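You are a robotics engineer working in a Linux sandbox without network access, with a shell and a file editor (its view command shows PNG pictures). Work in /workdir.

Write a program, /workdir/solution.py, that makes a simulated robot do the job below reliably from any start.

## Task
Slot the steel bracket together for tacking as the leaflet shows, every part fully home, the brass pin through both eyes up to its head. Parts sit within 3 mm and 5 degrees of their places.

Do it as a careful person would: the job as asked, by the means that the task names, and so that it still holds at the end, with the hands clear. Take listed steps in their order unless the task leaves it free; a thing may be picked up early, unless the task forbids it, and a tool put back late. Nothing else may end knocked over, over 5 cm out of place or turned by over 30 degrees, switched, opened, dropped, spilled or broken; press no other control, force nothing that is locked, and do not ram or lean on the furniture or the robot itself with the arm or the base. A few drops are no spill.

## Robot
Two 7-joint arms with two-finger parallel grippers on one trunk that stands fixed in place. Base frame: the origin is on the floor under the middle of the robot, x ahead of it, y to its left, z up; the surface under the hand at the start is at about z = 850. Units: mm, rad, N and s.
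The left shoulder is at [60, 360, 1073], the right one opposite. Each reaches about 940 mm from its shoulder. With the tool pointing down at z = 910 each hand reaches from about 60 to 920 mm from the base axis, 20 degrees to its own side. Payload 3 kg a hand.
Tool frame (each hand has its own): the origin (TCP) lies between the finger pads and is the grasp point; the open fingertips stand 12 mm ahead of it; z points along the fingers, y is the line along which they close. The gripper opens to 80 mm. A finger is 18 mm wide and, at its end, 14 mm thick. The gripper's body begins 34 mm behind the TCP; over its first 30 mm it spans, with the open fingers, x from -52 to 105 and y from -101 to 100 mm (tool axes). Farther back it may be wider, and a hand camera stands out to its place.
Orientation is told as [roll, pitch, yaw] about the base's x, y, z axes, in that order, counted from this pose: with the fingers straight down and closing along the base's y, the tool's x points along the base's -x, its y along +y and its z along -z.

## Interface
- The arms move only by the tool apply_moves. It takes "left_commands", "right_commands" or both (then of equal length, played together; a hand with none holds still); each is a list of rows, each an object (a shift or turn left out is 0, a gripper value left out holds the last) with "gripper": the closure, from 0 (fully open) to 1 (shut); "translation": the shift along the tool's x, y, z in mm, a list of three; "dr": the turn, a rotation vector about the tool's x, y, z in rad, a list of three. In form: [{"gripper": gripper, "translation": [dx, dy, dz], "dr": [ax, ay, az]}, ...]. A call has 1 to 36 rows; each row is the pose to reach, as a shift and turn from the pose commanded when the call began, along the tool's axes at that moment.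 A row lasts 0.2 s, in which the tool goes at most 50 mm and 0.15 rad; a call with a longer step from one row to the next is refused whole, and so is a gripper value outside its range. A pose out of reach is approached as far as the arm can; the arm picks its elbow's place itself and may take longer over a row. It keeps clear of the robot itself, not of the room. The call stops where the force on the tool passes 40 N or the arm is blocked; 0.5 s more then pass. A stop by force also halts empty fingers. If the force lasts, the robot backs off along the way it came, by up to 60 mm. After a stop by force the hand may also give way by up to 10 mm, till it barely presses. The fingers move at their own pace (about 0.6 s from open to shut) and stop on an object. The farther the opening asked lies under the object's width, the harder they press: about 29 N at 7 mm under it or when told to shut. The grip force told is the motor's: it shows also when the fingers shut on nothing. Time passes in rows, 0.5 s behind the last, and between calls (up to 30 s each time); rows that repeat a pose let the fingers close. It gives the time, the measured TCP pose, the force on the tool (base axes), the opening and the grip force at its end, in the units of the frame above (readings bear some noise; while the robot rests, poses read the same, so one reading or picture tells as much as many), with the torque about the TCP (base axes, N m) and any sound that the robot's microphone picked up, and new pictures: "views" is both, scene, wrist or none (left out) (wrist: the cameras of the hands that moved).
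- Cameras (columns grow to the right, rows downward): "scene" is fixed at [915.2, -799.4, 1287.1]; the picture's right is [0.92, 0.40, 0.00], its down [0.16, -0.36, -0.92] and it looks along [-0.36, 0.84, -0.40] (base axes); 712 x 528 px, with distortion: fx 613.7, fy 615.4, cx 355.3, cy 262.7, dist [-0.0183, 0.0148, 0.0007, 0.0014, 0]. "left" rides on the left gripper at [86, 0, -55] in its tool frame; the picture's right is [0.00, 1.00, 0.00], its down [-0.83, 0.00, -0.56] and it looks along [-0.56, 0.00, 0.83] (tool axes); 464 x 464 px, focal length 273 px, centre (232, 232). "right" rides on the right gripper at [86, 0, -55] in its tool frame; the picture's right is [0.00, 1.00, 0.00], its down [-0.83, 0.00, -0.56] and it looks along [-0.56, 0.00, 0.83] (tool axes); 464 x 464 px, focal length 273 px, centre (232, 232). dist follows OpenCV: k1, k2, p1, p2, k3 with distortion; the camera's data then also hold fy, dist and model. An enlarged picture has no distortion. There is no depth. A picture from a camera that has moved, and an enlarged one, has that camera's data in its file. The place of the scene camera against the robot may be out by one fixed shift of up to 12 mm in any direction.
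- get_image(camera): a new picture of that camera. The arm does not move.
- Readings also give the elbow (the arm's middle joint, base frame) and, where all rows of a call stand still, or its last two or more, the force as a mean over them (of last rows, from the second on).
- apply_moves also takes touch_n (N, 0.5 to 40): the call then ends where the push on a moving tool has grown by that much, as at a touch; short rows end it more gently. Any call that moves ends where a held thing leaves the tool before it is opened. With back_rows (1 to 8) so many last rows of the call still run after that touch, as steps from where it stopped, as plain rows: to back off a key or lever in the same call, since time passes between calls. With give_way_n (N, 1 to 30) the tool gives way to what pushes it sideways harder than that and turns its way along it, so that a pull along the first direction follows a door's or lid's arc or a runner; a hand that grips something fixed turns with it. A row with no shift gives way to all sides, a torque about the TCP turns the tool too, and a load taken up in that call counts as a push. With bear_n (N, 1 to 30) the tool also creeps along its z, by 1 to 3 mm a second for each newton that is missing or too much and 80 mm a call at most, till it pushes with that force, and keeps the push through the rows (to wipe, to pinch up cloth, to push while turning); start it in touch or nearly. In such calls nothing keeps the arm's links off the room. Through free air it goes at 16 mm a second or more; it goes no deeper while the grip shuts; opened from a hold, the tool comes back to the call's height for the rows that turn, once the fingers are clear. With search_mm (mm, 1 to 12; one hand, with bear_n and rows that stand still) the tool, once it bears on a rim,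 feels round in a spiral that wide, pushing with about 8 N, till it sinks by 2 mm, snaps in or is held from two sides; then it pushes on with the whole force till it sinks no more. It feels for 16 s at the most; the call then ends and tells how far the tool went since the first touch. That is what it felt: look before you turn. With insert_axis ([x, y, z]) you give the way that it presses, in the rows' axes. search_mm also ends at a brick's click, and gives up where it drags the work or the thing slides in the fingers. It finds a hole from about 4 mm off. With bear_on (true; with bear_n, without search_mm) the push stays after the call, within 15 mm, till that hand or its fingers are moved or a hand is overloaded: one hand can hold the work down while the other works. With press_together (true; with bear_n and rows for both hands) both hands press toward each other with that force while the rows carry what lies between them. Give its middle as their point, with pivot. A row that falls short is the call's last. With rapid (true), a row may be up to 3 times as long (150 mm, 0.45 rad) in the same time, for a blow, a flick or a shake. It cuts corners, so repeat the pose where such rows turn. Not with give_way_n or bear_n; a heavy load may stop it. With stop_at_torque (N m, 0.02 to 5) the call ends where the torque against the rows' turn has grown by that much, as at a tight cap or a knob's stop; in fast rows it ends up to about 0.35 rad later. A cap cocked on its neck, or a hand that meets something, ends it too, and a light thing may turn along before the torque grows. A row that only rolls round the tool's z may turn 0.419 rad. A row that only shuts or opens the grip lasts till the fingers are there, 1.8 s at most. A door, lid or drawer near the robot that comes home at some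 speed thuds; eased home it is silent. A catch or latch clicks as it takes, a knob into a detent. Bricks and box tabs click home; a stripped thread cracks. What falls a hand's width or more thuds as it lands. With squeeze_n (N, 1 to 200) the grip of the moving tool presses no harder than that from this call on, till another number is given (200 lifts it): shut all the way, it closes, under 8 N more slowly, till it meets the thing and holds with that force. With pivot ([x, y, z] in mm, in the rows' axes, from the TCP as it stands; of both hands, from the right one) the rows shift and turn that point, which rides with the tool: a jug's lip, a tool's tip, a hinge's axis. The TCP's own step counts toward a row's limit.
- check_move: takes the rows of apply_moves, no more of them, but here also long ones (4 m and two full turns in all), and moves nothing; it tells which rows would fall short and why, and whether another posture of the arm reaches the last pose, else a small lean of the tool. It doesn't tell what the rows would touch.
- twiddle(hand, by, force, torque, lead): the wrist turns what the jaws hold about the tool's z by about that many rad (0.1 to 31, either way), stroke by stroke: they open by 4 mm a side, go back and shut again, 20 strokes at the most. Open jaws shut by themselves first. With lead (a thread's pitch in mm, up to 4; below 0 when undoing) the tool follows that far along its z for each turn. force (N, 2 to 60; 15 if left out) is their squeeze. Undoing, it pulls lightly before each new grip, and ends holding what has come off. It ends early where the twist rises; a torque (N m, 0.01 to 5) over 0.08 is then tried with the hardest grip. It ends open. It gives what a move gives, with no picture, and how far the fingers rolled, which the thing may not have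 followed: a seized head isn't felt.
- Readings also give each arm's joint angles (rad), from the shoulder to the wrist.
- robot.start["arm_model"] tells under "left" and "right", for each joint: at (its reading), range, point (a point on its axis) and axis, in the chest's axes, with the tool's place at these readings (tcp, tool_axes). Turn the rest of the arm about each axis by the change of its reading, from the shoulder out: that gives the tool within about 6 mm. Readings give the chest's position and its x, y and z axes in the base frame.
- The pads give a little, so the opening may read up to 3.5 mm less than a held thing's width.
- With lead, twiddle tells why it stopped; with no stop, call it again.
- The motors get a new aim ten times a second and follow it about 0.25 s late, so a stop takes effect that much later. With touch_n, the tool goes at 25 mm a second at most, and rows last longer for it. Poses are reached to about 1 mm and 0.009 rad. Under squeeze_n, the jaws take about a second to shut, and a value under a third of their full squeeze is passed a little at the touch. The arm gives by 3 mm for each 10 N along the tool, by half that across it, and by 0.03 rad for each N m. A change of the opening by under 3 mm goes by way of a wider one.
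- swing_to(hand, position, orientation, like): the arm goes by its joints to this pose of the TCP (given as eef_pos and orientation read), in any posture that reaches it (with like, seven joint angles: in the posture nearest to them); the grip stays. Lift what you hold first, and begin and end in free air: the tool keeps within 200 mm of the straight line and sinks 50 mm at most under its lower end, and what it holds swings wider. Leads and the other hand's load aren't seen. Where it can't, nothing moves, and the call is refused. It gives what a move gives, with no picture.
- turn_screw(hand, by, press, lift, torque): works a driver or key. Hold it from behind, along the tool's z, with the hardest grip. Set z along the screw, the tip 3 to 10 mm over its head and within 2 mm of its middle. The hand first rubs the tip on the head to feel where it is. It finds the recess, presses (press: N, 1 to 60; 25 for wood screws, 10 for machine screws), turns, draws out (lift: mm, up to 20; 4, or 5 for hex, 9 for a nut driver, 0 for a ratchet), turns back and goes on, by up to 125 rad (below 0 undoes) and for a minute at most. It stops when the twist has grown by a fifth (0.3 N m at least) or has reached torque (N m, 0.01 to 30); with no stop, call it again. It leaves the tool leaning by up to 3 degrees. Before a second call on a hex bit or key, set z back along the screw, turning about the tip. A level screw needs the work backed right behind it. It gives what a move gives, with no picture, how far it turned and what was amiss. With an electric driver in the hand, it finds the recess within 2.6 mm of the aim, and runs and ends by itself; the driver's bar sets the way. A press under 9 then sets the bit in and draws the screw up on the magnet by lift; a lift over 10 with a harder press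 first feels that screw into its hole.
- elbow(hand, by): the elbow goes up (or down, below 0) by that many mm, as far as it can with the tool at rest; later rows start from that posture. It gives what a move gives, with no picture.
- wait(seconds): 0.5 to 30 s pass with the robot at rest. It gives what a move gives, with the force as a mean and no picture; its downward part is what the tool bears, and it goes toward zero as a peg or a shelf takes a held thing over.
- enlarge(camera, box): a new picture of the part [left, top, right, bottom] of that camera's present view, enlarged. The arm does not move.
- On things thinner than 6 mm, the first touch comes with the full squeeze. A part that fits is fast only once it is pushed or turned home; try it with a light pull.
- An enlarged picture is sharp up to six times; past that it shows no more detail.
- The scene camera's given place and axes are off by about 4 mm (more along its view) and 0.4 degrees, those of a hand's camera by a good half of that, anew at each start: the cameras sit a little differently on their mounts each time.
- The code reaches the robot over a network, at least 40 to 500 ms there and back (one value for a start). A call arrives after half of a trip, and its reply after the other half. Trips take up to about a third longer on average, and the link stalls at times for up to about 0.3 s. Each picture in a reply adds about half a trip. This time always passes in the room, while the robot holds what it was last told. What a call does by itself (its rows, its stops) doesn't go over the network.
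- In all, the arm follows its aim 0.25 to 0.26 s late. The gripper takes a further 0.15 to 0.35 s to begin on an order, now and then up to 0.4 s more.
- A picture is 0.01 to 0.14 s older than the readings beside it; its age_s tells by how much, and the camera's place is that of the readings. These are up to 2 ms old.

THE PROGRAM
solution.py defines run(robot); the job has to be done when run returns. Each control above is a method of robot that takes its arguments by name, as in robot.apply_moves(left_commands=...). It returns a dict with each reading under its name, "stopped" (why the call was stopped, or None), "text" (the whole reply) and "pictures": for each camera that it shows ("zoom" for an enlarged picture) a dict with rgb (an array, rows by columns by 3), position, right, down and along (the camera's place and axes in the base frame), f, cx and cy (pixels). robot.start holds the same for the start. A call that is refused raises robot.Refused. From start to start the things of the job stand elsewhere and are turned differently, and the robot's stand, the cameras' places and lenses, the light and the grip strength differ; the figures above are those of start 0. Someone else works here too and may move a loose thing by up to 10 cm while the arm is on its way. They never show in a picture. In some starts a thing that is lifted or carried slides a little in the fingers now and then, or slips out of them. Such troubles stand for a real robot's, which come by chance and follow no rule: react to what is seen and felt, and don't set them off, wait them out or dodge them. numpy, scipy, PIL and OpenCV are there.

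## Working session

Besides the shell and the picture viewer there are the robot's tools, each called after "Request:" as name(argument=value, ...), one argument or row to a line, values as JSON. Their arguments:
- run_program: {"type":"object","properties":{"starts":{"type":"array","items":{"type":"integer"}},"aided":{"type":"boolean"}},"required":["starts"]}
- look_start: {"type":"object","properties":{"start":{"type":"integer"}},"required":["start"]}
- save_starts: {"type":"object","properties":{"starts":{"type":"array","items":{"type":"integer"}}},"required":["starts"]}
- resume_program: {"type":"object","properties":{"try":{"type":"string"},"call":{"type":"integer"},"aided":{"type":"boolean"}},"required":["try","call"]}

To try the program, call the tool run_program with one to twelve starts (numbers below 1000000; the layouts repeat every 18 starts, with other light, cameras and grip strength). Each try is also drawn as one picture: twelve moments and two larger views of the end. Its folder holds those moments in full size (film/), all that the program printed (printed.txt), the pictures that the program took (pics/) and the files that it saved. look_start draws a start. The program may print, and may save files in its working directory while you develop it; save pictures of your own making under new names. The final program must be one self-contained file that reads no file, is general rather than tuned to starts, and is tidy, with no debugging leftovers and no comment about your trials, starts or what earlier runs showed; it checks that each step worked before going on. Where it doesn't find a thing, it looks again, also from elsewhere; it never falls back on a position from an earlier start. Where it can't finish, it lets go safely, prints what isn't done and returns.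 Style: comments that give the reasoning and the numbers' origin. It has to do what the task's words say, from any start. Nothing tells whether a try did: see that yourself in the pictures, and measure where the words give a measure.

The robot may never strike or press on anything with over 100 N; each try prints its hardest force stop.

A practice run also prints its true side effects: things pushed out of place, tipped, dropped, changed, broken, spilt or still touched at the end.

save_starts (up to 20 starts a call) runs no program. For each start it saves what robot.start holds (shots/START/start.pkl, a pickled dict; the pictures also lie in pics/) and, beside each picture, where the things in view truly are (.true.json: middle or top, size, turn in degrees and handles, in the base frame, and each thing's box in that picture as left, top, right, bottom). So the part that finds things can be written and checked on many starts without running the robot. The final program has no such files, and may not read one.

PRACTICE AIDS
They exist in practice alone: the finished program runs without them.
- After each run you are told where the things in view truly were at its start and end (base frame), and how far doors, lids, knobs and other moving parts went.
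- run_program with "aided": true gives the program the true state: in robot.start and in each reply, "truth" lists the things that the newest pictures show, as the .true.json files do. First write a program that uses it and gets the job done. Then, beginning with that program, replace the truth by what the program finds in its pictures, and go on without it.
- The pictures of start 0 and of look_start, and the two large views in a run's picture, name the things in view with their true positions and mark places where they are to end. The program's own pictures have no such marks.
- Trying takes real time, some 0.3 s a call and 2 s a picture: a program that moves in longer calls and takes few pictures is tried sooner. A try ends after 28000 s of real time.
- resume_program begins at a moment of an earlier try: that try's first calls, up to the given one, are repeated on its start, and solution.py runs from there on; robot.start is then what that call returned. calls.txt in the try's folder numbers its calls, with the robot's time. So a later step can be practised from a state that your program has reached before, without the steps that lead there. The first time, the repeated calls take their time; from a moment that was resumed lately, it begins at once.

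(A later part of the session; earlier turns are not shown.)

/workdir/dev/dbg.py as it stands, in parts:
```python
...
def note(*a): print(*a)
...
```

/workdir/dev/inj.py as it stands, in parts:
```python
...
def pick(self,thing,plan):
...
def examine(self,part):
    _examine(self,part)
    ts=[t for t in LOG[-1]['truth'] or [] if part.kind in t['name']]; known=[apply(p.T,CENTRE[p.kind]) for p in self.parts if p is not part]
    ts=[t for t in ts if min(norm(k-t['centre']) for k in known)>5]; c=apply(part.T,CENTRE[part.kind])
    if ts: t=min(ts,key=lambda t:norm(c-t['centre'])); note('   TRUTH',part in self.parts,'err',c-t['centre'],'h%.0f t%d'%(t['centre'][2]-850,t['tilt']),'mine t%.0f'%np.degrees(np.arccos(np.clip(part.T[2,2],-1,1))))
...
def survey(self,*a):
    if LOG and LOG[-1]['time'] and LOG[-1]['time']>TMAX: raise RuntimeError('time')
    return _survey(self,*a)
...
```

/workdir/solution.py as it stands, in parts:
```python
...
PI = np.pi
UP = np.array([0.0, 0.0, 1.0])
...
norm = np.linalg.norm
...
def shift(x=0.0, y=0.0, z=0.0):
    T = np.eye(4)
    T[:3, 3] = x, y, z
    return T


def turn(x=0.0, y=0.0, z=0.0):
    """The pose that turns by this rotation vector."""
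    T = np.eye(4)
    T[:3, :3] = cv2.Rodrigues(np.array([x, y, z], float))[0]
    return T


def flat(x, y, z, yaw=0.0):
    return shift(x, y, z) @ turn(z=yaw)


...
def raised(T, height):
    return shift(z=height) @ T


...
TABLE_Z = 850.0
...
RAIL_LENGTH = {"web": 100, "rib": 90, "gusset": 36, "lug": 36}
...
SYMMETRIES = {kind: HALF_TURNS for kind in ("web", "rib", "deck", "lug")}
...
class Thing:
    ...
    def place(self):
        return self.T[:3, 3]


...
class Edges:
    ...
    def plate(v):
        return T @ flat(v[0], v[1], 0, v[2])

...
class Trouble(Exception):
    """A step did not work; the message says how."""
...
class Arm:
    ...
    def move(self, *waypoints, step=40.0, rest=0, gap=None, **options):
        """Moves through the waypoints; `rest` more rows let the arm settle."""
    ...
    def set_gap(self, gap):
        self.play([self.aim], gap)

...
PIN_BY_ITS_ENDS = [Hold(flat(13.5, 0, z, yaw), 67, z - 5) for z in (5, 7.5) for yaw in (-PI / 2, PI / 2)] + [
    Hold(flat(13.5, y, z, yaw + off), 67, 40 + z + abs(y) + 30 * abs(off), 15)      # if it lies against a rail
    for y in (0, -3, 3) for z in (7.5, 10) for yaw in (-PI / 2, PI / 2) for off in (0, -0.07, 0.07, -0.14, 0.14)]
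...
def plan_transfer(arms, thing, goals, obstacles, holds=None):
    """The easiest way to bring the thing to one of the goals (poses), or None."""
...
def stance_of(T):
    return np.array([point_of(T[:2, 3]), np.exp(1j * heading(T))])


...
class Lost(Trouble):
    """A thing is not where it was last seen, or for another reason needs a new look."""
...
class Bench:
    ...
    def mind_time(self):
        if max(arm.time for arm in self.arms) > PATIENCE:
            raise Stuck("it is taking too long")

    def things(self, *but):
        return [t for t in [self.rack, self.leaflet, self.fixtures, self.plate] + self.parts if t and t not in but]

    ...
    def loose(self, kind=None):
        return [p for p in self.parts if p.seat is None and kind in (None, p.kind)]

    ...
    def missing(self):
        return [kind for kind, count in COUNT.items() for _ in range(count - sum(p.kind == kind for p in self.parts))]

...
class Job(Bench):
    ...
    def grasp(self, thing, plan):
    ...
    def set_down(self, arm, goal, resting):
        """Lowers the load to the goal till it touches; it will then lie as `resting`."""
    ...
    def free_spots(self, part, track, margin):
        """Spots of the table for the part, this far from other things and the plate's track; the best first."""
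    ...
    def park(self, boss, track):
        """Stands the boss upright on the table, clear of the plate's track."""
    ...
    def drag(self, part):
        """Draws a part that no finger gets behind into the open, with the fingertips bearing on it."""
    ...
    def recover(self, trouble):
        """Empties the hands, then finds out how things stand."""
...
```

View /workdir/pics/v.png

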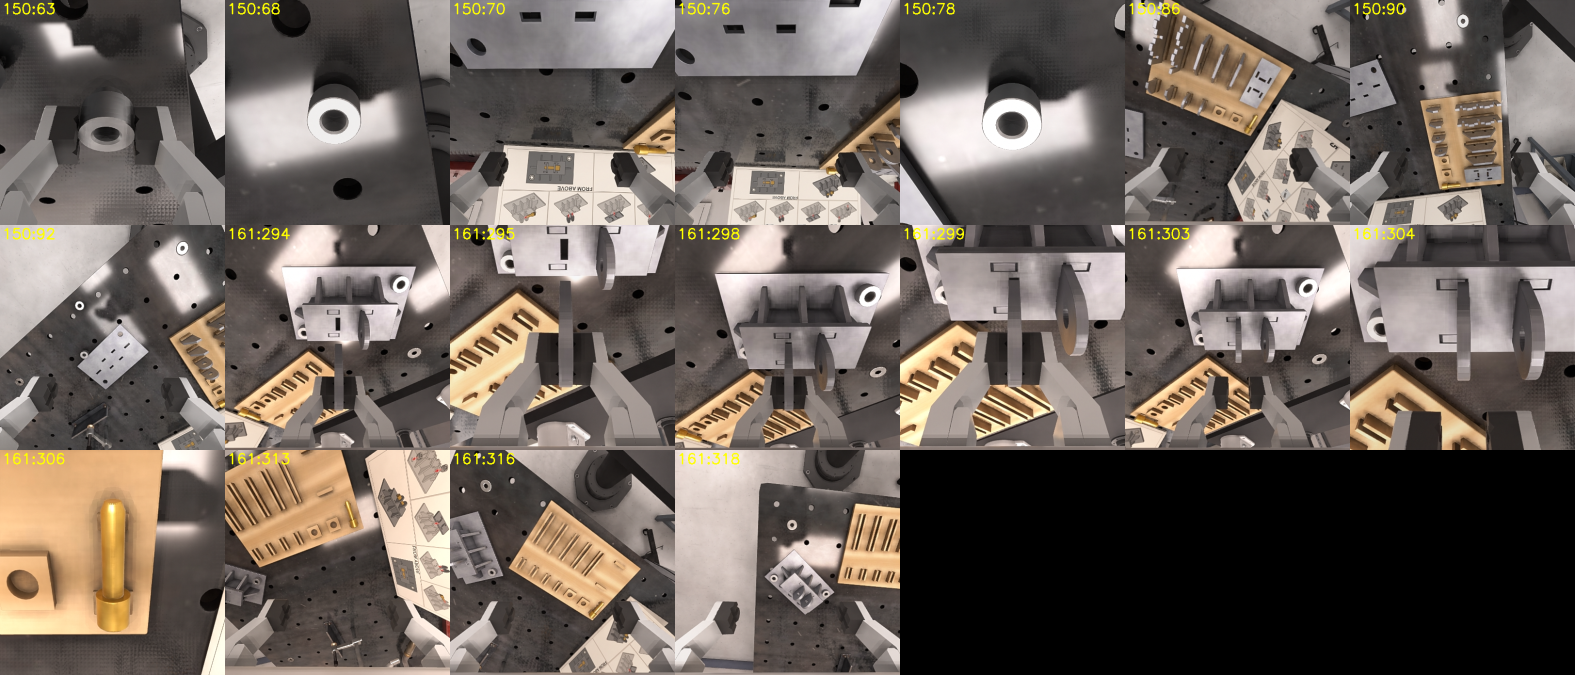

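```bash
cd /workdir/dev; cat mk.sh; ls *.py | tr '\n' ' '; tail -n +2515 ../runs/031_start200/solution.py | cut -c1-260 | head -130
```

```text
cd /workdir/dev; cat p[0-9]_*.py rec.py "$@" > ../solution.py; python3 -m py_compile ../solution.py
a1.py a10.py a11.py a12.py a2.py a3.py a4.py a5.py a6.py a7.py a8.py a9.py aid.py b1.py b10.py b11.py b2.py b3.py b4.py b5.py b6.py b7.py b8.py b9.py base0.py c1.py c2.py c3.py c4.py c5.py c6.py c7.py c8.py c9.py cfg.py dbg.py e1.py e10.py e2.py e3.py e4.py e5.py e6.py e7.py e8.py e9.py ed.py exp1.py exp2.py f1.py f2.py f3.py final.py fit0.py g1.py g2.py g3.py gen.py gen2.py h1.py h2.py h3.py h4.py h5.py h6.py inj.py k1.py k10.py k11.py k12.py k13.py k2.py k3.py k4.py k5.py k6.py k7.py k8.py k9.py m2.py m3.py m4.py m5.py mock.py mont.py n1.py n2.py n3.py n4.py n5.py n6.py n7.py n8.py n9.py p1_geom.py p2_models.py p3_vision.py p4_find.py p5_arm.py p6_plan.py p7_bench.py p8_job.py q1.py q2.py real.py rec.py sheet.py tb.py tv.py x1.py x2.py x3.py # ---- development only: records every picture
import pickle as _pk
LOG=[]; TAG=['']; JOB=[]; LAST=[None]; NOTES=[]
def _fmt(v):
    if isinstance(v,np.ndarray): return np.array2string(v,max_line_width=200,formatter={'float_kind':lambda x:('%.3f'%x if abs(x)<.1 else '%.1f'%x)})
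    if isinstance(v,(float,np.floating)): return '%.2f'%v
    return str(v)
def note(*a):
    NOTES.append(f'[{len(LOG)-1}] '+' '.join(map(_fmt,a)))
class Proxy:
    def __init__(s,r): s._r=r
    def __getattr__(s,n):
        v=getattr(s._r,n)
        if not callable(v) or isinstance(v,type): return v
        def f(**k):
            LAST[0]=v(**k); return LAST[0]
        return f
CENTRE={'web':(0,0,25),'rib':(0,0,25),'gusset':(1,0,18.25),'lug':(0,0,18.25),'deck':(0,0,4),'boss':(0,0,3.25),'pin':(13.5,0,0),'plate':(0,0,-4)}
_old_picture=Arm.picture
def _picture(self,points=None):
    p=_old_picture(self,points)
    g=p.given; p.index=len(LOG)
    tr=(LAST[0] or {}).get('truth'); tr=tr['things'] if isinstance(tr,dict) else tr
    LOG.append(dict(rgb=p.rgb,position=g[:3,3],right=g[:3,0],down=g[:3,1],along=g[:3,2],f=p.f,cx=p.centre[0],cy=p.centre[1],T=self.pose,gap=self.gap,cam=self.side,tag=TAG[0],mount=self.mount.copy(),bias=self.bias.copy(),keys=list(LAST[0] or ()),
        things=[(t.kind,t.T.copy(),t is self.part) for t in JOB[0].things()] if JOB else [],truth=tr,time=(LAST[0] or {}).get('time_s')))
    if tr and self.part:
        c=apply(self.part.T,CENTRE[self.part.kind]); ts=[t for t in tr if self.part.kind in t['name']]
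        if ts:
            t=min(ts,key=lambda t:norm(c-t['centre'])); e=(np.array(t['centre'])-c)@self.pose[:3,:3]
            if norm(e[[0,2]])>1.5 or (t['tilt']>1 and self.part.kind!='pin'): note('   TRUE in tool frame',e,'tilt',t['tilt'])
    return p
Arm.picture=_picture
def save_log():
    open('notes.txt','w').write('\n'.join(NOTES)+'\n'); _pk.dump(LOG,open('log.pkl','wb'))
# ---- development only
import time as _time,traceback as _tb
_sweep=Job.sweep
def sweep(self,r):
    TAG[0]='survey'; p=_sweep(self,r); TAG[0]=''; return p
Job.sweep=sweep
T0=_time.time(); REAL=3000
_mind=Job.mind_time
def mind(self):
    if _time.time()-T0>REAL: raise Stuck('real time')
    _mind(self)
Job.mind_time=mind
_assemble=Job.assemble
def assemble(self):
    JOB[:]=[self]
    try: _assemble(self)
    except Exception: note('FAILED',_tb.format_exc()[-600:]); raise
Job.assemble=assemble
_play=Arm.play
def play(self,poses,gap=None,**o):
    s=_play(self,poses,gap,**o)
    if s and 'touch_n' not in o and 'search_mm' not in o or s and 'as was asked' not in s and 'search_mm' not in o: note('STOP',self.side,self.pose[:3,3],s[:110])
    return s
Arm.play=play
_run=run
def run(robot):
    try: _run(Proxy(robot))
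    finally:
        print([n[:60] for n in NOTES if ('SETBACK' in n and 'not where' not in n) or 'DROPPED' in n or 'survey:' in n or 'INJECT' in n][:7], 'setbacks', sum('SETBACK' in n for n in NOTES))
        save_log(); print('real',round(_time.time()-T0),'cpu',round(_time.process_time()))
# ---- development only: injected drops
_pick=Job.pick; INJ=dict(n=0,rng=None,done=set()); SETBACKS=14
def pick(self,thing,plan):
    _pick(self,thing,plan); arm=plan.arm
    if INJ['rng'] is None: INJ['rng']=np.random.default_rng(int(abs(arm.robot.start['right_eef_pos'][0]*10+arm.robot.start['right_wrist_force'][0]*100))+SEED)
    rng=INJ['rng']
    if id(thing) in INJ['done'] or INJ['n']>=NDROP or plan.goal is None or rng.random()>PDROP.get(thing.kind,0) or (thing.kind,len(self.seated(thing.kind))) in INJ['done']: return
    INJ['done']|={id(thing),(thing.kind,len(self.seated(thing.kind)))}; INJ['n']+=1
    if rng.random()<PCARRY:
        s=rng.uniform(.2,1); end=self.overhead(arm,plan.goal@inv(arm.grip)); a,b=arm.coordinates(arm.aim),arm.coordinates(end); c=a+s*(b-a); arm.move(tool_down(*c[:4],c[4:])); how='carry %.2f'%s
    else:
        d=rng.choice([-1,1])*rng.uniform(2,6); arm.move(arm.aim@shift(0,d,0)); how='rack %.1f'%d
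    if arm.gap>arm.width-4: arm.set_gap(min(80,arm.width+6)); arm.set_gap(0)
    note('INJECT',thing.kind,how); self.expect(arm,None)
Job.pick=pick
_examine=Job.examine
def examine(self,part):
    _examine(self,part)
    ts=[t for t in LOG[-1]['truth'] or [] if part.kind in t['name']]; known=[apply(p.T,CENTRE[p.kind]) for p in self.parts if p is not part]
    ts=[t for t in ts if min(norm(k-t['centre']) for k in known)>5]; c=apply(part.T,CENTRE[part.kind])
    if ts: t=min(ts,key=lambda t:norm(c-t['centre'])); note('   TRUTH',part in self.parts,'err',c-t['centre'],'h%.0f t%d'%(t['centre'][2]-850,t['tilt']),'mine t%.0f'%np.degrees(np.arccos(np.clip(part.T[2,2],-1,1))))
Job.examine=examine
_survey=Job.survey
def survey(self,*a):
    if LOG and LOG[-1]['time'] and LOG[-1]['time']>TMAX: raise RuntimeError('time')
    return _survey(self,*a)
Job.survey=survey
_install=Job.install
def install(self,kind):
    if LOG[-1]['time'] and LOG[-1]['time']>TMAX or kind==STOPAT: raise RuntimeError('stop')
    return _install(self,kind)
Job.install=install
_insert=Job.insert
def insert(self,arm,*a):
    key=('unwind',arm.side)
    if key not in INJ['done'] and arm.part.kind in UNW:
        INJ['done'].add(key); self.unwind(arm); note('INJECT unwound',arm.side,arm.pose[:3,3],arm.joints)
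    return _insert(self,arm,*a)
Job.insert=insert
SEED=23; NDROP=3; PDROP=dict(web=.1,rib=.1,gusset=.3,boss=.3,deck=.3,lug=.5,pin=.6); PCARRY=.9; TMAX=1750; STOPAT=None; UNW=(); REAL=2750
```

```bash
cd /workdir/dev; cat > cfg2.py <<'E'
SEED=1; NDROP=0; PDROP={}; PCARRY=0; TMAX=900; STOPAT=None; UNW=(); REAL=600
def scenario(self):
    JOB[:]=[self]
    try: scen(self)
    except Exception: note('FAILED',_tb.format_exc()[-700:]); raise
def until(self,part,step,done,trouble):
    kind=part.kind
    for _ in range(8):
        self.mind_time()
        try:
            if trouble:
                self.recover(trouble); trouble=None
                if part not in self.parts: part=self.loose(kind)[-1]
            if done(part): return note('DONE')
            step(part)
            if self.missing(): trouble=Trouble('missing')
        except Trouble as t: note('SETBACK',t); trouble=t
def scen(self):
    self.survey()
    name=min({'web':(534,-39),'rib':(574,-59),'boss':(569,-3),'pin':(534,32),'gusset':(583,27)}.items(),key=lambda i:norm(self.rack.T[:2,3]-i[1]))[0]
    note('SCENARIO',name); track=stance_of(self.plate.T)[None]
    if name in RAIL_LENGTH:
        part=self.loose(name)[0]; plan=plan_transfer(self.arms[:1],part,[part.T],self.things(part)); arm=plan.arm
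        self.grasp(part,plan); arm.move(raised(arm.aim,16),step=8)
        y=self.rack.T[:3,1]; x=self.rack.T[:3,0]; foot=np.r_[part.place[:2],TABLE_Z+28]
        arm.move(shift(*foot+5*y)@turn(*-0.33*x)@shift(*-foot)@arm.aim,step=8,touch_n=4); arm.set_gap(14)
        arm.move(arm.aim@shift(z=-60),step=15); arm.part=None
        until(self,part,self.stand_up,lambda p:p.T[2,2]>.98,Lost(part))
    elif name=='boss':
        boss=min(self.loose('boss'),key=lambda b:-b.T[2,2]); self.drag(boss)
        for spot in itertools.islice(self.free_spots(boss,track,50),3):
            goals=[flat(*spot+12*UP,y)@turn(y=-PI/2)@shift(x=2)@turn(y=.2)@s for y in (1.5,-1.5,0,3) for s in SYMMETRIES['boss'][::6]]
            plan=plan_transfer(self.arms[:1],boss,goals,self.things(boss))
            if plan: break
        self.pick(boss,plan)
        with contextlib.suppress(Lost): self.set_down(plan.arm,plan.goal,plan.goal)
        self.examine(boss)
        goals=[shift(*spot)@turn(z=y)@shift(z=3)@turn(y=t)@shift(z=13.5)@turn(x=PI) for y in np.arange(24)*PI/12 for t in (-.25,.25)]
        plan=plan_transfer(self.arms[:1],boss,goals,self.things(boss)); self.pick(boss,plan)
        with contextlib.suppress(Lost): self.set_down(plan.arm,plan.goal,plan.goal)
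        self.examine(boss)
        until(self,boss,lambda b:self.park(b,track),lambda p:p.T[2,2]>.98,None)
    else:
        pin=self.loose('pin')[0]
        goals=[self.rack.T@shift(134,y,-2)@turn(z=s*PI/2)@shift(-13.5) for s in (-1,1) for y in (-60,0)]
        plan=plan_transfer(self.arms,pin,[raised(g,6) for g in goals],self.things(pin),PIN_BY_ITS_ENDS); self.pick(pin,plan)
        with contextlib.suppress(Lost): self.set_down(plan.arm,plan.goal,raised(plan.goal,-6))
        self.examine(pin); self.drag(pin)
        self.drag(self.loose('deck')[0]) if False else None
Job.assemble=scenario
E
head -3 ../runs/031_start200/solution.py >/dev/null; grep -ln "development only" *.py; sh mk.sh $(grep -l "^# ---- development only$" *.py | grep -v "^p" | tail -1) inj.py cfg2.py; diff <(head -n -1 ../runs/031_start200/solution.py | tail -n +2515) <(tail -n +$(( $(cat p[0-9]_*.py | wc -l) + 1 )) ../solution.py) | head -8
```

```text
aid.py
exp1.py
exp2.py
inj.py
rec.py
x2.py
103a104,153
> SEED=1; NDROP=0; PDROP={}; PCARRY=0; TMAX=900; STOPAT=None; UNW=(); REAL=600
> def scenario(self):
>     JOB[:]=[self]
>     try: scen(self)
>     except Exception: note('FAILED',_tb.format_exc()[-700:]); raise
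> def until(self,part,step,done,trouble):
>     kind=part.kind
```

Request:
run_program(
  starts=[152,156,160,159,153],
  aided=true,
)

```text
start 152: the program ran to its end; ended at 245 s after 88 calls; force stops 0; side effects: none; picture: runs/033_start152/film.png
truly, at the start (base frame, mm): slotted foot plate middle [607.0, -323.0, 854.0], turned -124.0 degrees; long web middle [400.0, -110.0, 894.0], turned -45.0 degrees; toe gusset middle [489.0, -199.0, 888.0], turned -45.0 degrees; eye lug middle [552.0, -134.0, 888.0], turned -45.0 degrees; bolt boss middle [587.0, -254.0, 869.0], turned 47.0 degrees; long web middle [431.0, -78.0, 894.0], turned -45.0 degrees; toe gusset middle [520.0, -167.0, 888.0], turned -45.0 degrees; eye lug middle [583.0, -102.0, 888.0], turned -45.0 degrees; bolt boss middle [680.0, -133.0, 861.0], turned -130.0 degrees; cross rib middle [463.0, -46.0, 887.0], turned -45.0 degrees; cross rib middle [495.0, -14.0, 887.0], turned -45.0 degrees; cross rib middle [527.0, 18.0, 887.0], turned -45.0 degrees; slotted deck middle [576.0, 67.0, 876.0], turned -45.0 degrees; brass lining pin middle [688.0, 15.0, 872.0], turned 45.0 degrees; plate rack board middle [534.0, -39.0, 862.0], turned -45.0 degrees; clamp screw middle [831.0, -442.0, 948.0], turned to -240.0 degrees (shut -1440.0, open 1440.0)
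truly, at the end (base frame, mm): slotted foot plate middle [607.0, -323.0, 854.0], turned -124.0 degrees; long web middle [400.0, -109.0, 894.0], turned -45.0 degrees; toe gusset middle [489.0, -199.0, 888.0], turned -45.0 degrees; eye lug middle [552.0, -134.0, 888.0], turned -45.0 degrees; bolt boss middle [587.0, -254.0, 869.0], turned 47.0 degrees; long web middle [433.0, -76.0, 895.0], turned -45.0 degrees; toe gusset middle [520.0, -167.0, 888.0], turned -45.0 degrees; eye lug middle [583.0, -102.0, 888.0], turned -45.0 degrees; bolt boss middle [680.0, -133.0, 861.0], turned -130.0 degrees; cross rib middle [463.0, -46.0, 887.0], turned -45.0 degrees; cross rib middle [495.0, -14.0, 887.0], turned -45.0 degrees; cross rib middle [527.0, 18.0, 887.0], turned -45.0 degrees; slotted deck middle [576.0, 67.0, 876.0], turned -45.0 degrees; brass lining pin middle [688.0, 14.0, 872.0], turned 45.0 degrees
truly, parts that move: clamp screw turns from -1440 (shut) to 1440 (open) degrees: -240 at the start, -240 to -240 on the way, -240 at the end; clamp pad slides from -7 (shut) to 7 (open) mm: -1.2 at the start, -1.2 to -1.2 on the way, -1.2 at the end
The bracket is together, ready for tacking.
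[] setbacks 0
real 282 cpu 45

start 156: the program ran to its end; ended at 491 s after 136 calls; force stops 0; side effects: none; picture: runs/033_start156/film.png
truly, at the start (base frame, mm): slotted foot plate middle [709.0, -337.0, 854.0], turned -154.0 degrees; long web middle [438.0, -127.0, 894.0], turned -46.0 degrees; toe gusset middle [526.0, -218.0, 888.0], turned -46.0 degrees; eye lug middle [590.0, -155.0, 888.0], turned -46.0 degrees; bolt boss middle [721.0, -66.0, 873.0], turned 58.0 degrees; long web middle [471.0, -96.0, 894.0], turned -46.0 degrees; toe gusset middle [558.0, -187.0, 888.0], turned -46.0 degrees; eye lug middle [622.0, -124.0, 888.0], turned -46.0 degrees; bolt boss middle [775.0, -262.0, 869.0], turned 111.0 degrees; cross rib middle [503.0, -65.0, 887.0], turned -46.0 degrees; cross rib middle [536.0, -34.0, 887.0], turned -46.0 degrees; cross rib middle [568.0, -2.0, 887.0], turned -46.0 degrees; slotted deck middle [618.0, 46.0, 876.0], turned -46.0 degrees; brass lining pin middle [729.0, -8.0, 872.0], turned 44.0 degrees; plate rack board middle [574.0, -59.0, 862.0], turned -46.0 degrees; bracket leaflet middle [905.0, 14.0, 983.0], turned -45.0 degrees
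truly, at the end (base frame, mm): slotted foot plate middle [709.0, -337.0, 854.0], turned -154.0 degrees; long web middle [438.0, -127.0, 894.0], turned -46.0 degrees; toe gusset middle [526.0, -218.0, 888.0], turned -46.0 degrees; eye lug middle [590.0, -155.0, 888.0], turned -46.0 degrees; bolt boss middle [721.0, -66.0, 873.0], turned 58.0 degrees; long web middle [471.0, -96.0, 894.0], turned -46.0 degrees; toe gusset middle [558.0, -187.0, 888.0], turned -46.0 degrees; eye lug middle [622.0, -124.0, 888.0], turned -46.0 degrees; bolt boss middle [775.0, -262.0, 869.0], turned 111.0 degrees; cross rib middle [527.0, -43.0, 886.0], turned -46.0 degrees; cross rib middle [537.0, -32.0, 887.0], turned -46.0 degrees; cross rib middle [568.0, -2.0, 887.0], turned -46.0 degrees; slotted deck middle [618.0, 46.0, 876.0], turned -46.0 degrees; brass lining pin middle [729.0, -8.0, 872.0], turned 44.0 degrees
truly, parts that move: clamp screw turns from -1440 (shut) to 1440 (open) degrees: -240 at the start, -240 to -240 on the way, -240 at the end; clamp arm slides from -20 (shut) to 60 (open) mm: 0.5 at the start, 0.5 to 0.5 on the way, 0.5 at the end; clamp pad slides from -7 (shut) to 7 (open) mm: -1.2 at the start, -1.2 to -1.2 on the way, -1.2 at the end
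The bracket is together, ready for tacking.
['[38] survey: a rib is not to be seen'] setbacks 0
real 565 cpu 170

start 160: the program ran to its end; ended at 165 s after 57 calls; force stops 0; side effects: none; picture: runs/033_start160/film.png
truly, at the start (base frame, mm): slotted foot plate middle [721.0, -232.0, 854.0], turned -94.0 degrees; long web middle [435.0, -74.0, 894.0], turned -45.0 degrees; toe gusset middle [524.0, -163.0, 888.0], turned -45.0 degrees; eye lug middle [587.0, -99.0, 888.0], turned -45.0 degrees; bolt boss middle [370.0, -88.0, 862.0], turned -45.0 degrees; long web middle [467.0, -42.0, 894.0], turned -45.0 degrees; toe gusset middle [556.0, -131.0, 888.0], turned -45.0 degrees; eye lug middle [619.0, -67.0, 888.0], turned -45.0 degrees; bolt boss middle [698.0, -176.0, 869.0], turned 111.0 degrees; cross rib middle [499.0, -11.0, 887.0], turned -45.0 degrees; cross rib middle [530.0, 21.0, 887.0], turned -45.0 degrees; cross rib middle [562.0, 53.0, 887.0], turned -45.0 degrees; slotted deck middle [612.0, 103.0, 876.0], turned -45.0 degrees; brass lining pin middle [724.0, 50.0, 872.0], turned 45.0 degrees; plate rack board middle [569.0, -3.0, 862.0], turned -45.0 degrees; bracket leaflet middle [905.0, 85.0, 983.0], turned -45.0 degrees
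truly, at the end (base frame, mm): slotted foot plate middle [721.0, -232.0, 854.0], turned -94.0 degrees; long web middle [435.0, -74.0, 894.0], turned -45.0 degrees; toe gusset middle [524.0, -163.0, 888.0], turned -45.0 degrees; eye lug middle [587.0, -99.0, 888.0], turned -45.0 degrees; bolt boss middle [370.0, -88.0, 862.0], turned -45.0 degrees; long web middle [467.0, -42.0, 894.0], turned -45.0 degrees; toe gusset middle [556.0, -131.0, 888.0], turned -45.0 degrees; eye lug middle [619.0, -67.0, 888.0], turned -45.0 degrees; bolt boss middle [589.0, -236.0, 862.0], turned -4.0 degrees; cross rib middle [499.0, -11.0, 887.0], turned -45.0 degrees; cross rib middle [530.0, 21.0, 887.0], turned -45.0 degrees; cross rib middle [562.0, 53.0, 887.0], turned -45.0 degrees; slotted deck middle [612.0, 103.0, 876.0], turned -45.0 degrees; brass lining pin middle [724.0, 50.0, 872.0], turned 45.0 degrees
truly, parts that move: clamp screw turns from -1440 (shut) to 1440 (open) degrees: -240 at the start, -240 to -240 on the way, -240 at the end; clamp pad slides from -7 (shut) to 7 (open) mm: -1.2 at the start, -1.2 to -1.2 on the way, -1.2 at the end; clamp arm slides from -20 (shut) to 60 (open) mm: 0.5 at the start, 0.5 to 0.5 on the way, 0.5 at the end
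Stopped: 'NoneType' object has no attribute 'arm'. Not done: web, web, rib, rib, rib, gusset, gusset, boss, boss, deck, lug, lug, pin.
[] setbacks 0
real 181 cpu 25

start 159: the program ran to its end; ended at 195 s after 73 calls; force stops 0; side effects: none; picture: runs/033_start159/film.png
truly, at the start (base frame, mm): slotted foot plate middle [817.0, -142.0, 854.0], turned -36.0 degrees; long web middle [400.0, -39.0, 894.0], turned -45.0 degrees; toe gusset middle [489.0, -128.0, 888.0], turned -45.0 degrees; eye lug middle [552.0, -64.0, 888.0], turned -45.0 degrees; bolt boss middle [585.0, -221.0, 861.0], turned -132.0 degrees; long web middle [431.0, -7.0, 894.0], turned -45.0 degrees; toe gusset middle [520.0, -96.0, 888.0], turned -45.0 degrees; eye lug middle [583.0, -32.0, 888.0], turned -45.0 degrees; bolt boss middle [759.0, 11.0, 861.0], turned -80.0 degrees; cross rib middle [463.0, 25.0, 887.0], turned -45.0 degrees; cross rib middle [495.0, 57.0, 887.0], turned -45.0 degrees; cross rib middle [527.0, 88.0, 887.0], turned -45.0 degrees; slotted deck middle [576.0, 138.0, 876.0], turned -45.0 degrees; brass lining pin middle [688.0, 85.0, 872.0], turned 45.0 degrees; plate rack board middle [534.0, 32.0, 862.0], turned -45.0 degrees; bracket leaflet middle [886.0, 118.0, 983.0], turned -38.0 degrees
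truly, at the end (base frame, mm): slotted foot plate middle [817.0, -142.0, 854.0], turned -36.0 degrees; long web middle [400.0, -39.0, 894.0], turned -45.0 degrees; toe gusset middle [489.0, -128.0, 888.0], turned -45.0 degrees; eye lug middle [552.0, -64.0, 888.0], turned -45.0 degrees; bolt boss middle [585.0, -221.0, 861.0], turned -132.0 degrees; long web middle [431.0, -7.0, 894.0], turned -45.0 degrees; toe gusset middle [520.0, -96.0, 888.0], turned -45.0 degrees; eye lug middle [583.0, -32.0, 888.0], turned -45.0 degrees; bolt boss middle [759.0, 11.0, 861.0], turned -80.0 degrees; cross rib middle [463.0, 25.0, 887.0], turned -45.0 degrees; cross rib middle [495.0, 57.0, 887.0], turned -45.0 degrees; cross rib middle [527.0, 88.0, 887.0], turned -45.0 degrees; slotted deck middle [576.0, 138.0, 876.0], turned -45.0 degrees; brass lining pin middle [599.0, -116.0, 859.0], turned 137.0 degrees
truly, parts that move: clamp screw turns from -1440 (shut) to 1440 (open) degrees: -240 at the start, -240 to -240 on the way, -240 at the end; clamp pad slides from -7 (shut) to 7 (open) mm: -1.2 at the start, -1.2 to -1.2 on the way, -1.2 at the end; clamp arm slides from -20 (shut) to 60 (open) mm: 0.5 at the start, 0.5 to 0.5 on the way, 0.5 at the end
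The bracket is together, ready for tacking.
[] setbacks 0
real 201 cpu 23

start 153: the program ran to its end; ended at 504 s after 154 calls; force stops 0; side effects: none; picture: runs/033_start153/film.png
truly, at the start (base frame, mm): slotted foot plate middle [800.0, -143.0, 854.0], turned -9.0 degrees; long web middle [449.0, -46.0, 894.0], turned -44.0 degrees; toe gusset middle [540.0, -133.0, 888.0], turned -44.0 degrees; eye lug middle [602.0, -68.0, 888.0], turned -44.0 degrees; bolt boss middle [744.0, -233.0, 862.0], turned -7.0 degrees; long web middle [481.0, -13.0, 894.0], turned -44.0 degrees; toe gusset middle [571.0, -101.0, 888.0], turned -44.0 degrees; eye lug middle [633.0, -35.0, 888.0], turned -44.0 degrees; bolt boss middle [816.0, -89.0, 869.0], turned 86.0 degrees; cross rib middle [512.0, 19.0, 887.0], turned -44.0 degrees; cross rib middle [543.0, 51.0, 887.0], turned -44.0 degrees; cross rib middle [575.0, 84.0, 887.0], turned -44.0 degrees; slotted deck middle [623.0, 134.0, 876.0], turned -44.0 degrees; brass lining pin middle [736.0, 83.0, 872.0], turned 46.0 degrees; plate rack board middle [583.0, 27.0, 862.0], turned -44.0 degrees
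truly, at the end (base frame, mm): slotted foot plate middle [800.0, -143.0, 854.0], turned -9.0 degrees; long web middle [449.0, -46.0, 894.0], turned -44.0 degrees; toe gusset middle [527.0, -86.0, 865.0], turned 34.0 degrees; eye lug middle [602.0, -68.0, 888.0], turned -44.0 degrees; bolt boss middle [744.0, -233.0, 862.0], turned -7.0 degrees; long web middle [481.0, -13.0, 894.0], turned -44.0 degrees; toe gusset middle [572.0, -99.0, 888.0], turned -44.0 degrees; eye lug middle [633.0, -35.0, 888.0], turned -44.0 degrees; bolt boss middle [816.0, -89.0, 869.0], turned 86.0 degrees; cross rib middle [512.0, 19.0, 887.0], turned -44.0 degrees; cross rib middle [543.0, 51.0, 887.0], turned -44.0 degrees; cross rib middle [575.0, 84.0, 887.0], turned -44.0 degrees; slotted deck middle [623.0, 134.0, 876.0], turned -44.0 degrees; brass lining pin middle [736.0, 83.0, 872.0], turned 46.0 degrees
truly, parts that move: clamp screw turns from -1440 (shut) to 1440 (open) degrees: -240 at the start, -240 to -240 on the way, -240 at the end; clamp pad slides from -7 (shut) to 7 (open) mm: -1.2 at the start, -1.2 to -1.2 on the way, -1.2 at the end; clamp arm slides from -20 (shut) to 60 (open) mm: 0.5 at the start, 0.5 to 0.5 on the way, 0.5 at the end
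The bracket is together, ready for tacking.
['[31] SETBACK the gusset lies where no hand gets at it', '[38] SETBACK the gusset lies where no hand gets at it', '[45] SETBACK the gusset lies where no hand gets at it', '[52] SETBACK the gusset lies where no hand gets at it', '[59] SETBACK the gusset lies where no hand gets at it'] setbacks 5
real 533 cpu 114
```

```bash
cd /workdir; cp dev/bak32/solution.py solution.py; for s in 152 156 160 159 153; do echo == $s; grep -A70 SCENARIO runs/033_start$s/notes.txt | grep -v "sight rack\|\] rack\|\] plate\| own \|TRUE in" | cut -c1-140; done
```

```text
== 152
[12] SCENARIO web
[13] sight web [-0.3 -0.1 -0.003 -0.005 0.000 -0.002] 0.74 exposure 0.45
[13] gripped web 6.00 [-0.2 -0.5 0.003 -0.002 0.001 -0.000] [-0.2 0.3 0.1]
[20] examined web 3 [397.1 -78.0 937.1] [0.1 0.2 1.0] 0.25
[20]   or fallen [415.5 -95.1 869.8] [0.3 0.3 0.9] 0.59
[20]    TRUTH True err [1.0 -0.6 0.5] h42 t25 mine t25
[20] PUSH web left [-22.6 22.6 0.000] 0.20
[25] mount left 5 [1.7 -0.9 -0.7 -0.001 0.002 0.000]
[25] pushed 0.97 [1.4 -0.6 1.1]
[28] examined web 3 [391.9 -81.4 869.6] [0.4 0.4 0.8] 0.70
[28]    TRUTH True err [1.4 -0.9 -0.4] h41 t32 mine t33
[28] STAND UP web [('left', 17, 6.0)]
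[29] sight web [0.9 1.0 -0.007 -0.005 0.000 -0.001] 0.76 exposure 0.46
[29] gripped web 5.80 [-0.4 0.2 -0.1 -0.001 -0.001 -0.000] [-0.050 -0.6 0.4]
[30] load web [-0.3 0.036 0.017 0.001 -0.001 0.000] 0.65
[30] touch 0.60 [0.3 0.4 0.6 0.004 0.001 0.001] [-0.7 -1.0 -2.4] True
[30] set down web [0.3 0.4 0.6 0.004 0.001 0.001]
[31] sight web [-0.6 0.6 0.003 0.002 -0.000 -0.001] 0.82 exposure 0.46
[31] DONE
== 156
[12] SCENARIO rib
[13] sight rib [-0.6 0.9 0.001 -0.006 -0.000 -0.001] 0.81 exposure 0.24
[13] gripped rib 5.50 [0.8 -0.3 -0.5 -0.004 0.004 -0.000] [0.5 1.2 -0.3]
[20] examined rib 3 [507.8 -40.4 934.6] [0.2 0.2 1.0] 0.27
[20]   or fallen [520.7 -50.9 862.3] [0.2 0.2 0.9] 0.46
[20]    TRUTH False err [1.4 1.2 72.3] h36 t25 mine t19
[23] stray [426.0 -212.0] 3 rib [403.1 -189.9 890.9] [0.5 0.8 -0.4] 0.20
[26] stray [528.0 -106.0] 3 rib [544.7 -76.9 863.6] [0.4 0.4 0.9] 0.32
[29] stray [464.0 -38.0] 3 rib [424.0 -1.0 854.1] [0.3 -0.3 0.9] 0.37
[32] stray [604.0 -52.0] 3 rib [564.3 -9.1 865.3] [0.029 0.054 1.0] 0.36
[35] stray [522.0 34.0] 3 rib [505.6 78.2 853.6] [0.2 -0.2 1.0] 0.26
[38] stray [458.0 -108.0] 3 rib [411.5 -69.4 929.4] [0.7 0.1 0.7] 0.35
[38] survey: a rib is not to be seen
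[45] stray [606.0 -144.0] 3 rib [569.4 -90.4 893.8] [-0.3 0.2 0.9] 0.28
[48] stray [644.0 -122.0] 3 rib [625.4 -99.6 867.6] [0.7 -0.7 -0.002] 0.24
[51] stray [474.0 -144.0] 3 rib [439.9 -113.7 912.5] [0.5 -0.6 -0.6] 0.30
[54] stray [702.0 -212.0] 3 rib [702.6 -266.1 852.9] [-0.3 0.5 0.8] 0.33
[57] stray [574.0 2.0] 3 rib [535.9 -35.5 861.7] [0.069 0.072 1.0] 0.66
[57] DONE
== 160
[12] SCENARIO boss
[12] DRAG boss right [1.6 24.9 0.000]
[12] dragged [1.2 26.6 0.2] [-0.1 -1.0 4.4]
[15] examined boss 3 [700.3 -160.6 865.7] [-0.019 -0.010 1.0] 0.69
[15]    TRUTH True err [0.3 0.4 -0.031] h19 t0 mine t1
[16] sight boss [-0.5 -0.1 -0.003 0.001 0.000 0.000] 0.63 exposure 0.18
[16] gripped boss 22.90 [-1.1 0.6 0.3 0.000 0.002 -0.001] [0.020 0.2 -0.030]
[17] load boss [-0.008 0.1 0.3 -0.000 -0.000 0.000] 0.62
[17] set down boss [1.5 0.5 -0.5 0.001 0.002 0.002]
[18] sight boss [0.000 7.8 3.8 -0.1 0.000 -0.000] 0.35 exposure 0.18
[21] examined boss 3 [589.8 -232.5 861.9] [-0.074 -1.0 0.044] 0.63
[21]   or fallen [589.8 -232.3 862.2] [-0.064 -1.0 0.002] 0.65
[21]    TRUTH True err [0.6 0.2 0.045] h12 t90 mine t88
[21] FAILED Traceback (most recent call last):
  File "solution.py", line 2682, in scenario
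    try: scen(self)
         ~~~~^^^^^^
  File "solution.py", line 2717, in scen
    plan=plan_transfer(self.arms[:1],boss,goals,self.things(boss)); self.pick(boss,plan)
                                                                    ~~~~~~~~~^^^^^^^^^^^
  File "solution.py", line 2643, in pick
    _pick(self,thing,plan); arm=plan.arm
    ~~~~~^^^^^^^^^^^^^^^^^
  File "solution.py", line 1935, in pick
    arm = plan.arm
          ^^^^^^^^
AttributeError: 'NoneType' object has no attribute 'arm'

== 159
[12] SCENARIO pin
[17] mount left 5 [-1.4 0.6 0.3 0.000 -0.001 0.002]
[18] sight pin [1.1 -0.4 -0.002 0.000 -0.000 -0.006] 0.53 exposure 0.20
[18] gripped pin 66.60 [-1.0 1.2 0.7 -0.002 -0.002 -0.001] [0.040 0.3 0.050]
[19] load pin [0.2 -0.008 0.2 -0.000 0.003 0.002] 0.72
[19] set down pin [1.9 -2.0 -5.1 0.005 0.001 -0.004]
[20] sight pin [3.2 -3.2 -0.000 0.000 -0.000 0.052] 0.47 exposure 0.20
[23] examined pin 3 [580.1 -115.9 860.0] [0.053 0.049 1.0] 0.47
[23]   or fallen [580.0 -116.0 860.0] [0.050 0.050 1.0] 0.46
[23]    TRUTH True err [-1.4 0.5 0.063] h9 t85 mine t4
[23] DRAG pin right [17.7 -17.7 0.000]
[23] dragged [18.3 -18.3 -5.0] [0.2 1.4 0.000]
[26] examined pin 3 [592.5 -126.9 852.1] [0.021 -0.019 1.0] 0.24
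[26]   or fallen [588.8 -125.9 860.3] [0.063 0.066 1.0] 0.45
[26]    TRUTH True err [-0.9 -0.2 0.099] h9 t85 mine t5
== 153
[14] SCENARIO gusset
[15] sight gusset [0.2 -0.050 0.004 -0.000 -0.000 0.000] 0.81 exposure 0.35
[15] gripped gusset 5.80 [0.033 -0.081 0.2 -0.002 0.001 -0.002] [0.000 -0.030 0.2]
[22] examined gusset 3 [580.3 -132.7 944.8] [0.3 0.2 0.9] 0.28
[22]   or fallen [552.1 -118.0 869.8] [0.076 0.7 0.7] 0.66
[22]    TRUTH True err [-0.5 -0.7 0.090] h32 t48 mine t48
[22] DRAG gusset right [-21.9 12.1 0.000]
[22] dragged [-21.1 12.3 -16.2] [0.000 -0.5 1.0]
[25] examined gusset 3 [548.2 -112.0 863.2] [0.009 0.7 0.7] 0.00
[25]   or fallen [549.8 -116.3 872.0] [-0.046 0.9 0.5] 0.75
[25]    TRUTH True err [-0.2 -0.4 0.2] h31 t61 mine t61
[25] PUSH gusset right [-23.2 22.0 0.000] 0.30
[25] pushed 0.98 [-0.070 -0.020 -0.080]
[28] examined gusset 3 [532.0 -104.5 871.5] [-0.019 0.9 0.4] 0.26
[28]   or fallen [540.8 -105.8 872.1] [-0.5 0.9 -0.010] 0.63
[28]    TRUTH True err [0.055 -0.7 0.3] h22 t90 mine t91
[28] PUSH gusset right [-15.8 15.3 0.000] 0.30
[28] pushed 1.03 [0.010 0.2 -0.2]
[31] examined gusset 3 [533.7 -97.8 871.1] [-0.5 0.8 0.080] 0.40
[31]   or fallen [536.4 -102.3 864.9] [-0.6 0.8 -0.006] 0.84
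[31]    TRUTH True err [0.091 -0.6 -0.2] h15 t90 mine t90
[31] SETBACK the gusset lies where no hand gets at it
[38] examined gusset 3 [536.4 -102.3 864.7] [-0.6 0.8 -0.005] 0.78
[38]    TRUTH True err [0.1 -0.5 -0.3] h15 t90 mine t90
[38] SETBACK the gusset lies where no hand gets at it
[45] examined gusset 3 [536.5 -102.2 864.8] [-0.6 0.8 -0.003] 0.77
[45]    TRUTH True err [0.2 -0.5 -0.3] h15 t90 mine t90
[45] SETBACK the gusset lies where no hand gets at it
[52] examined gusset 3 [536.5 -102.3 864.8] [-0.6 0.8 -0.005] 0.74
[52]    TRUTH True err [0.2 -0.6 -0.3] h15 t90 mine t90
[52] SETBACK the gusset lies where no hand gets at it
[59] examined gusset 3 [536.6 -102.3 864.7] [-0.6 0.8 -0.002] 0.74
[59]    TRUTH True err [0.3 -0.6 -0.3] h15 t90 mine t90
[59] SETBACK the gusset lies where no hand gets at it
```

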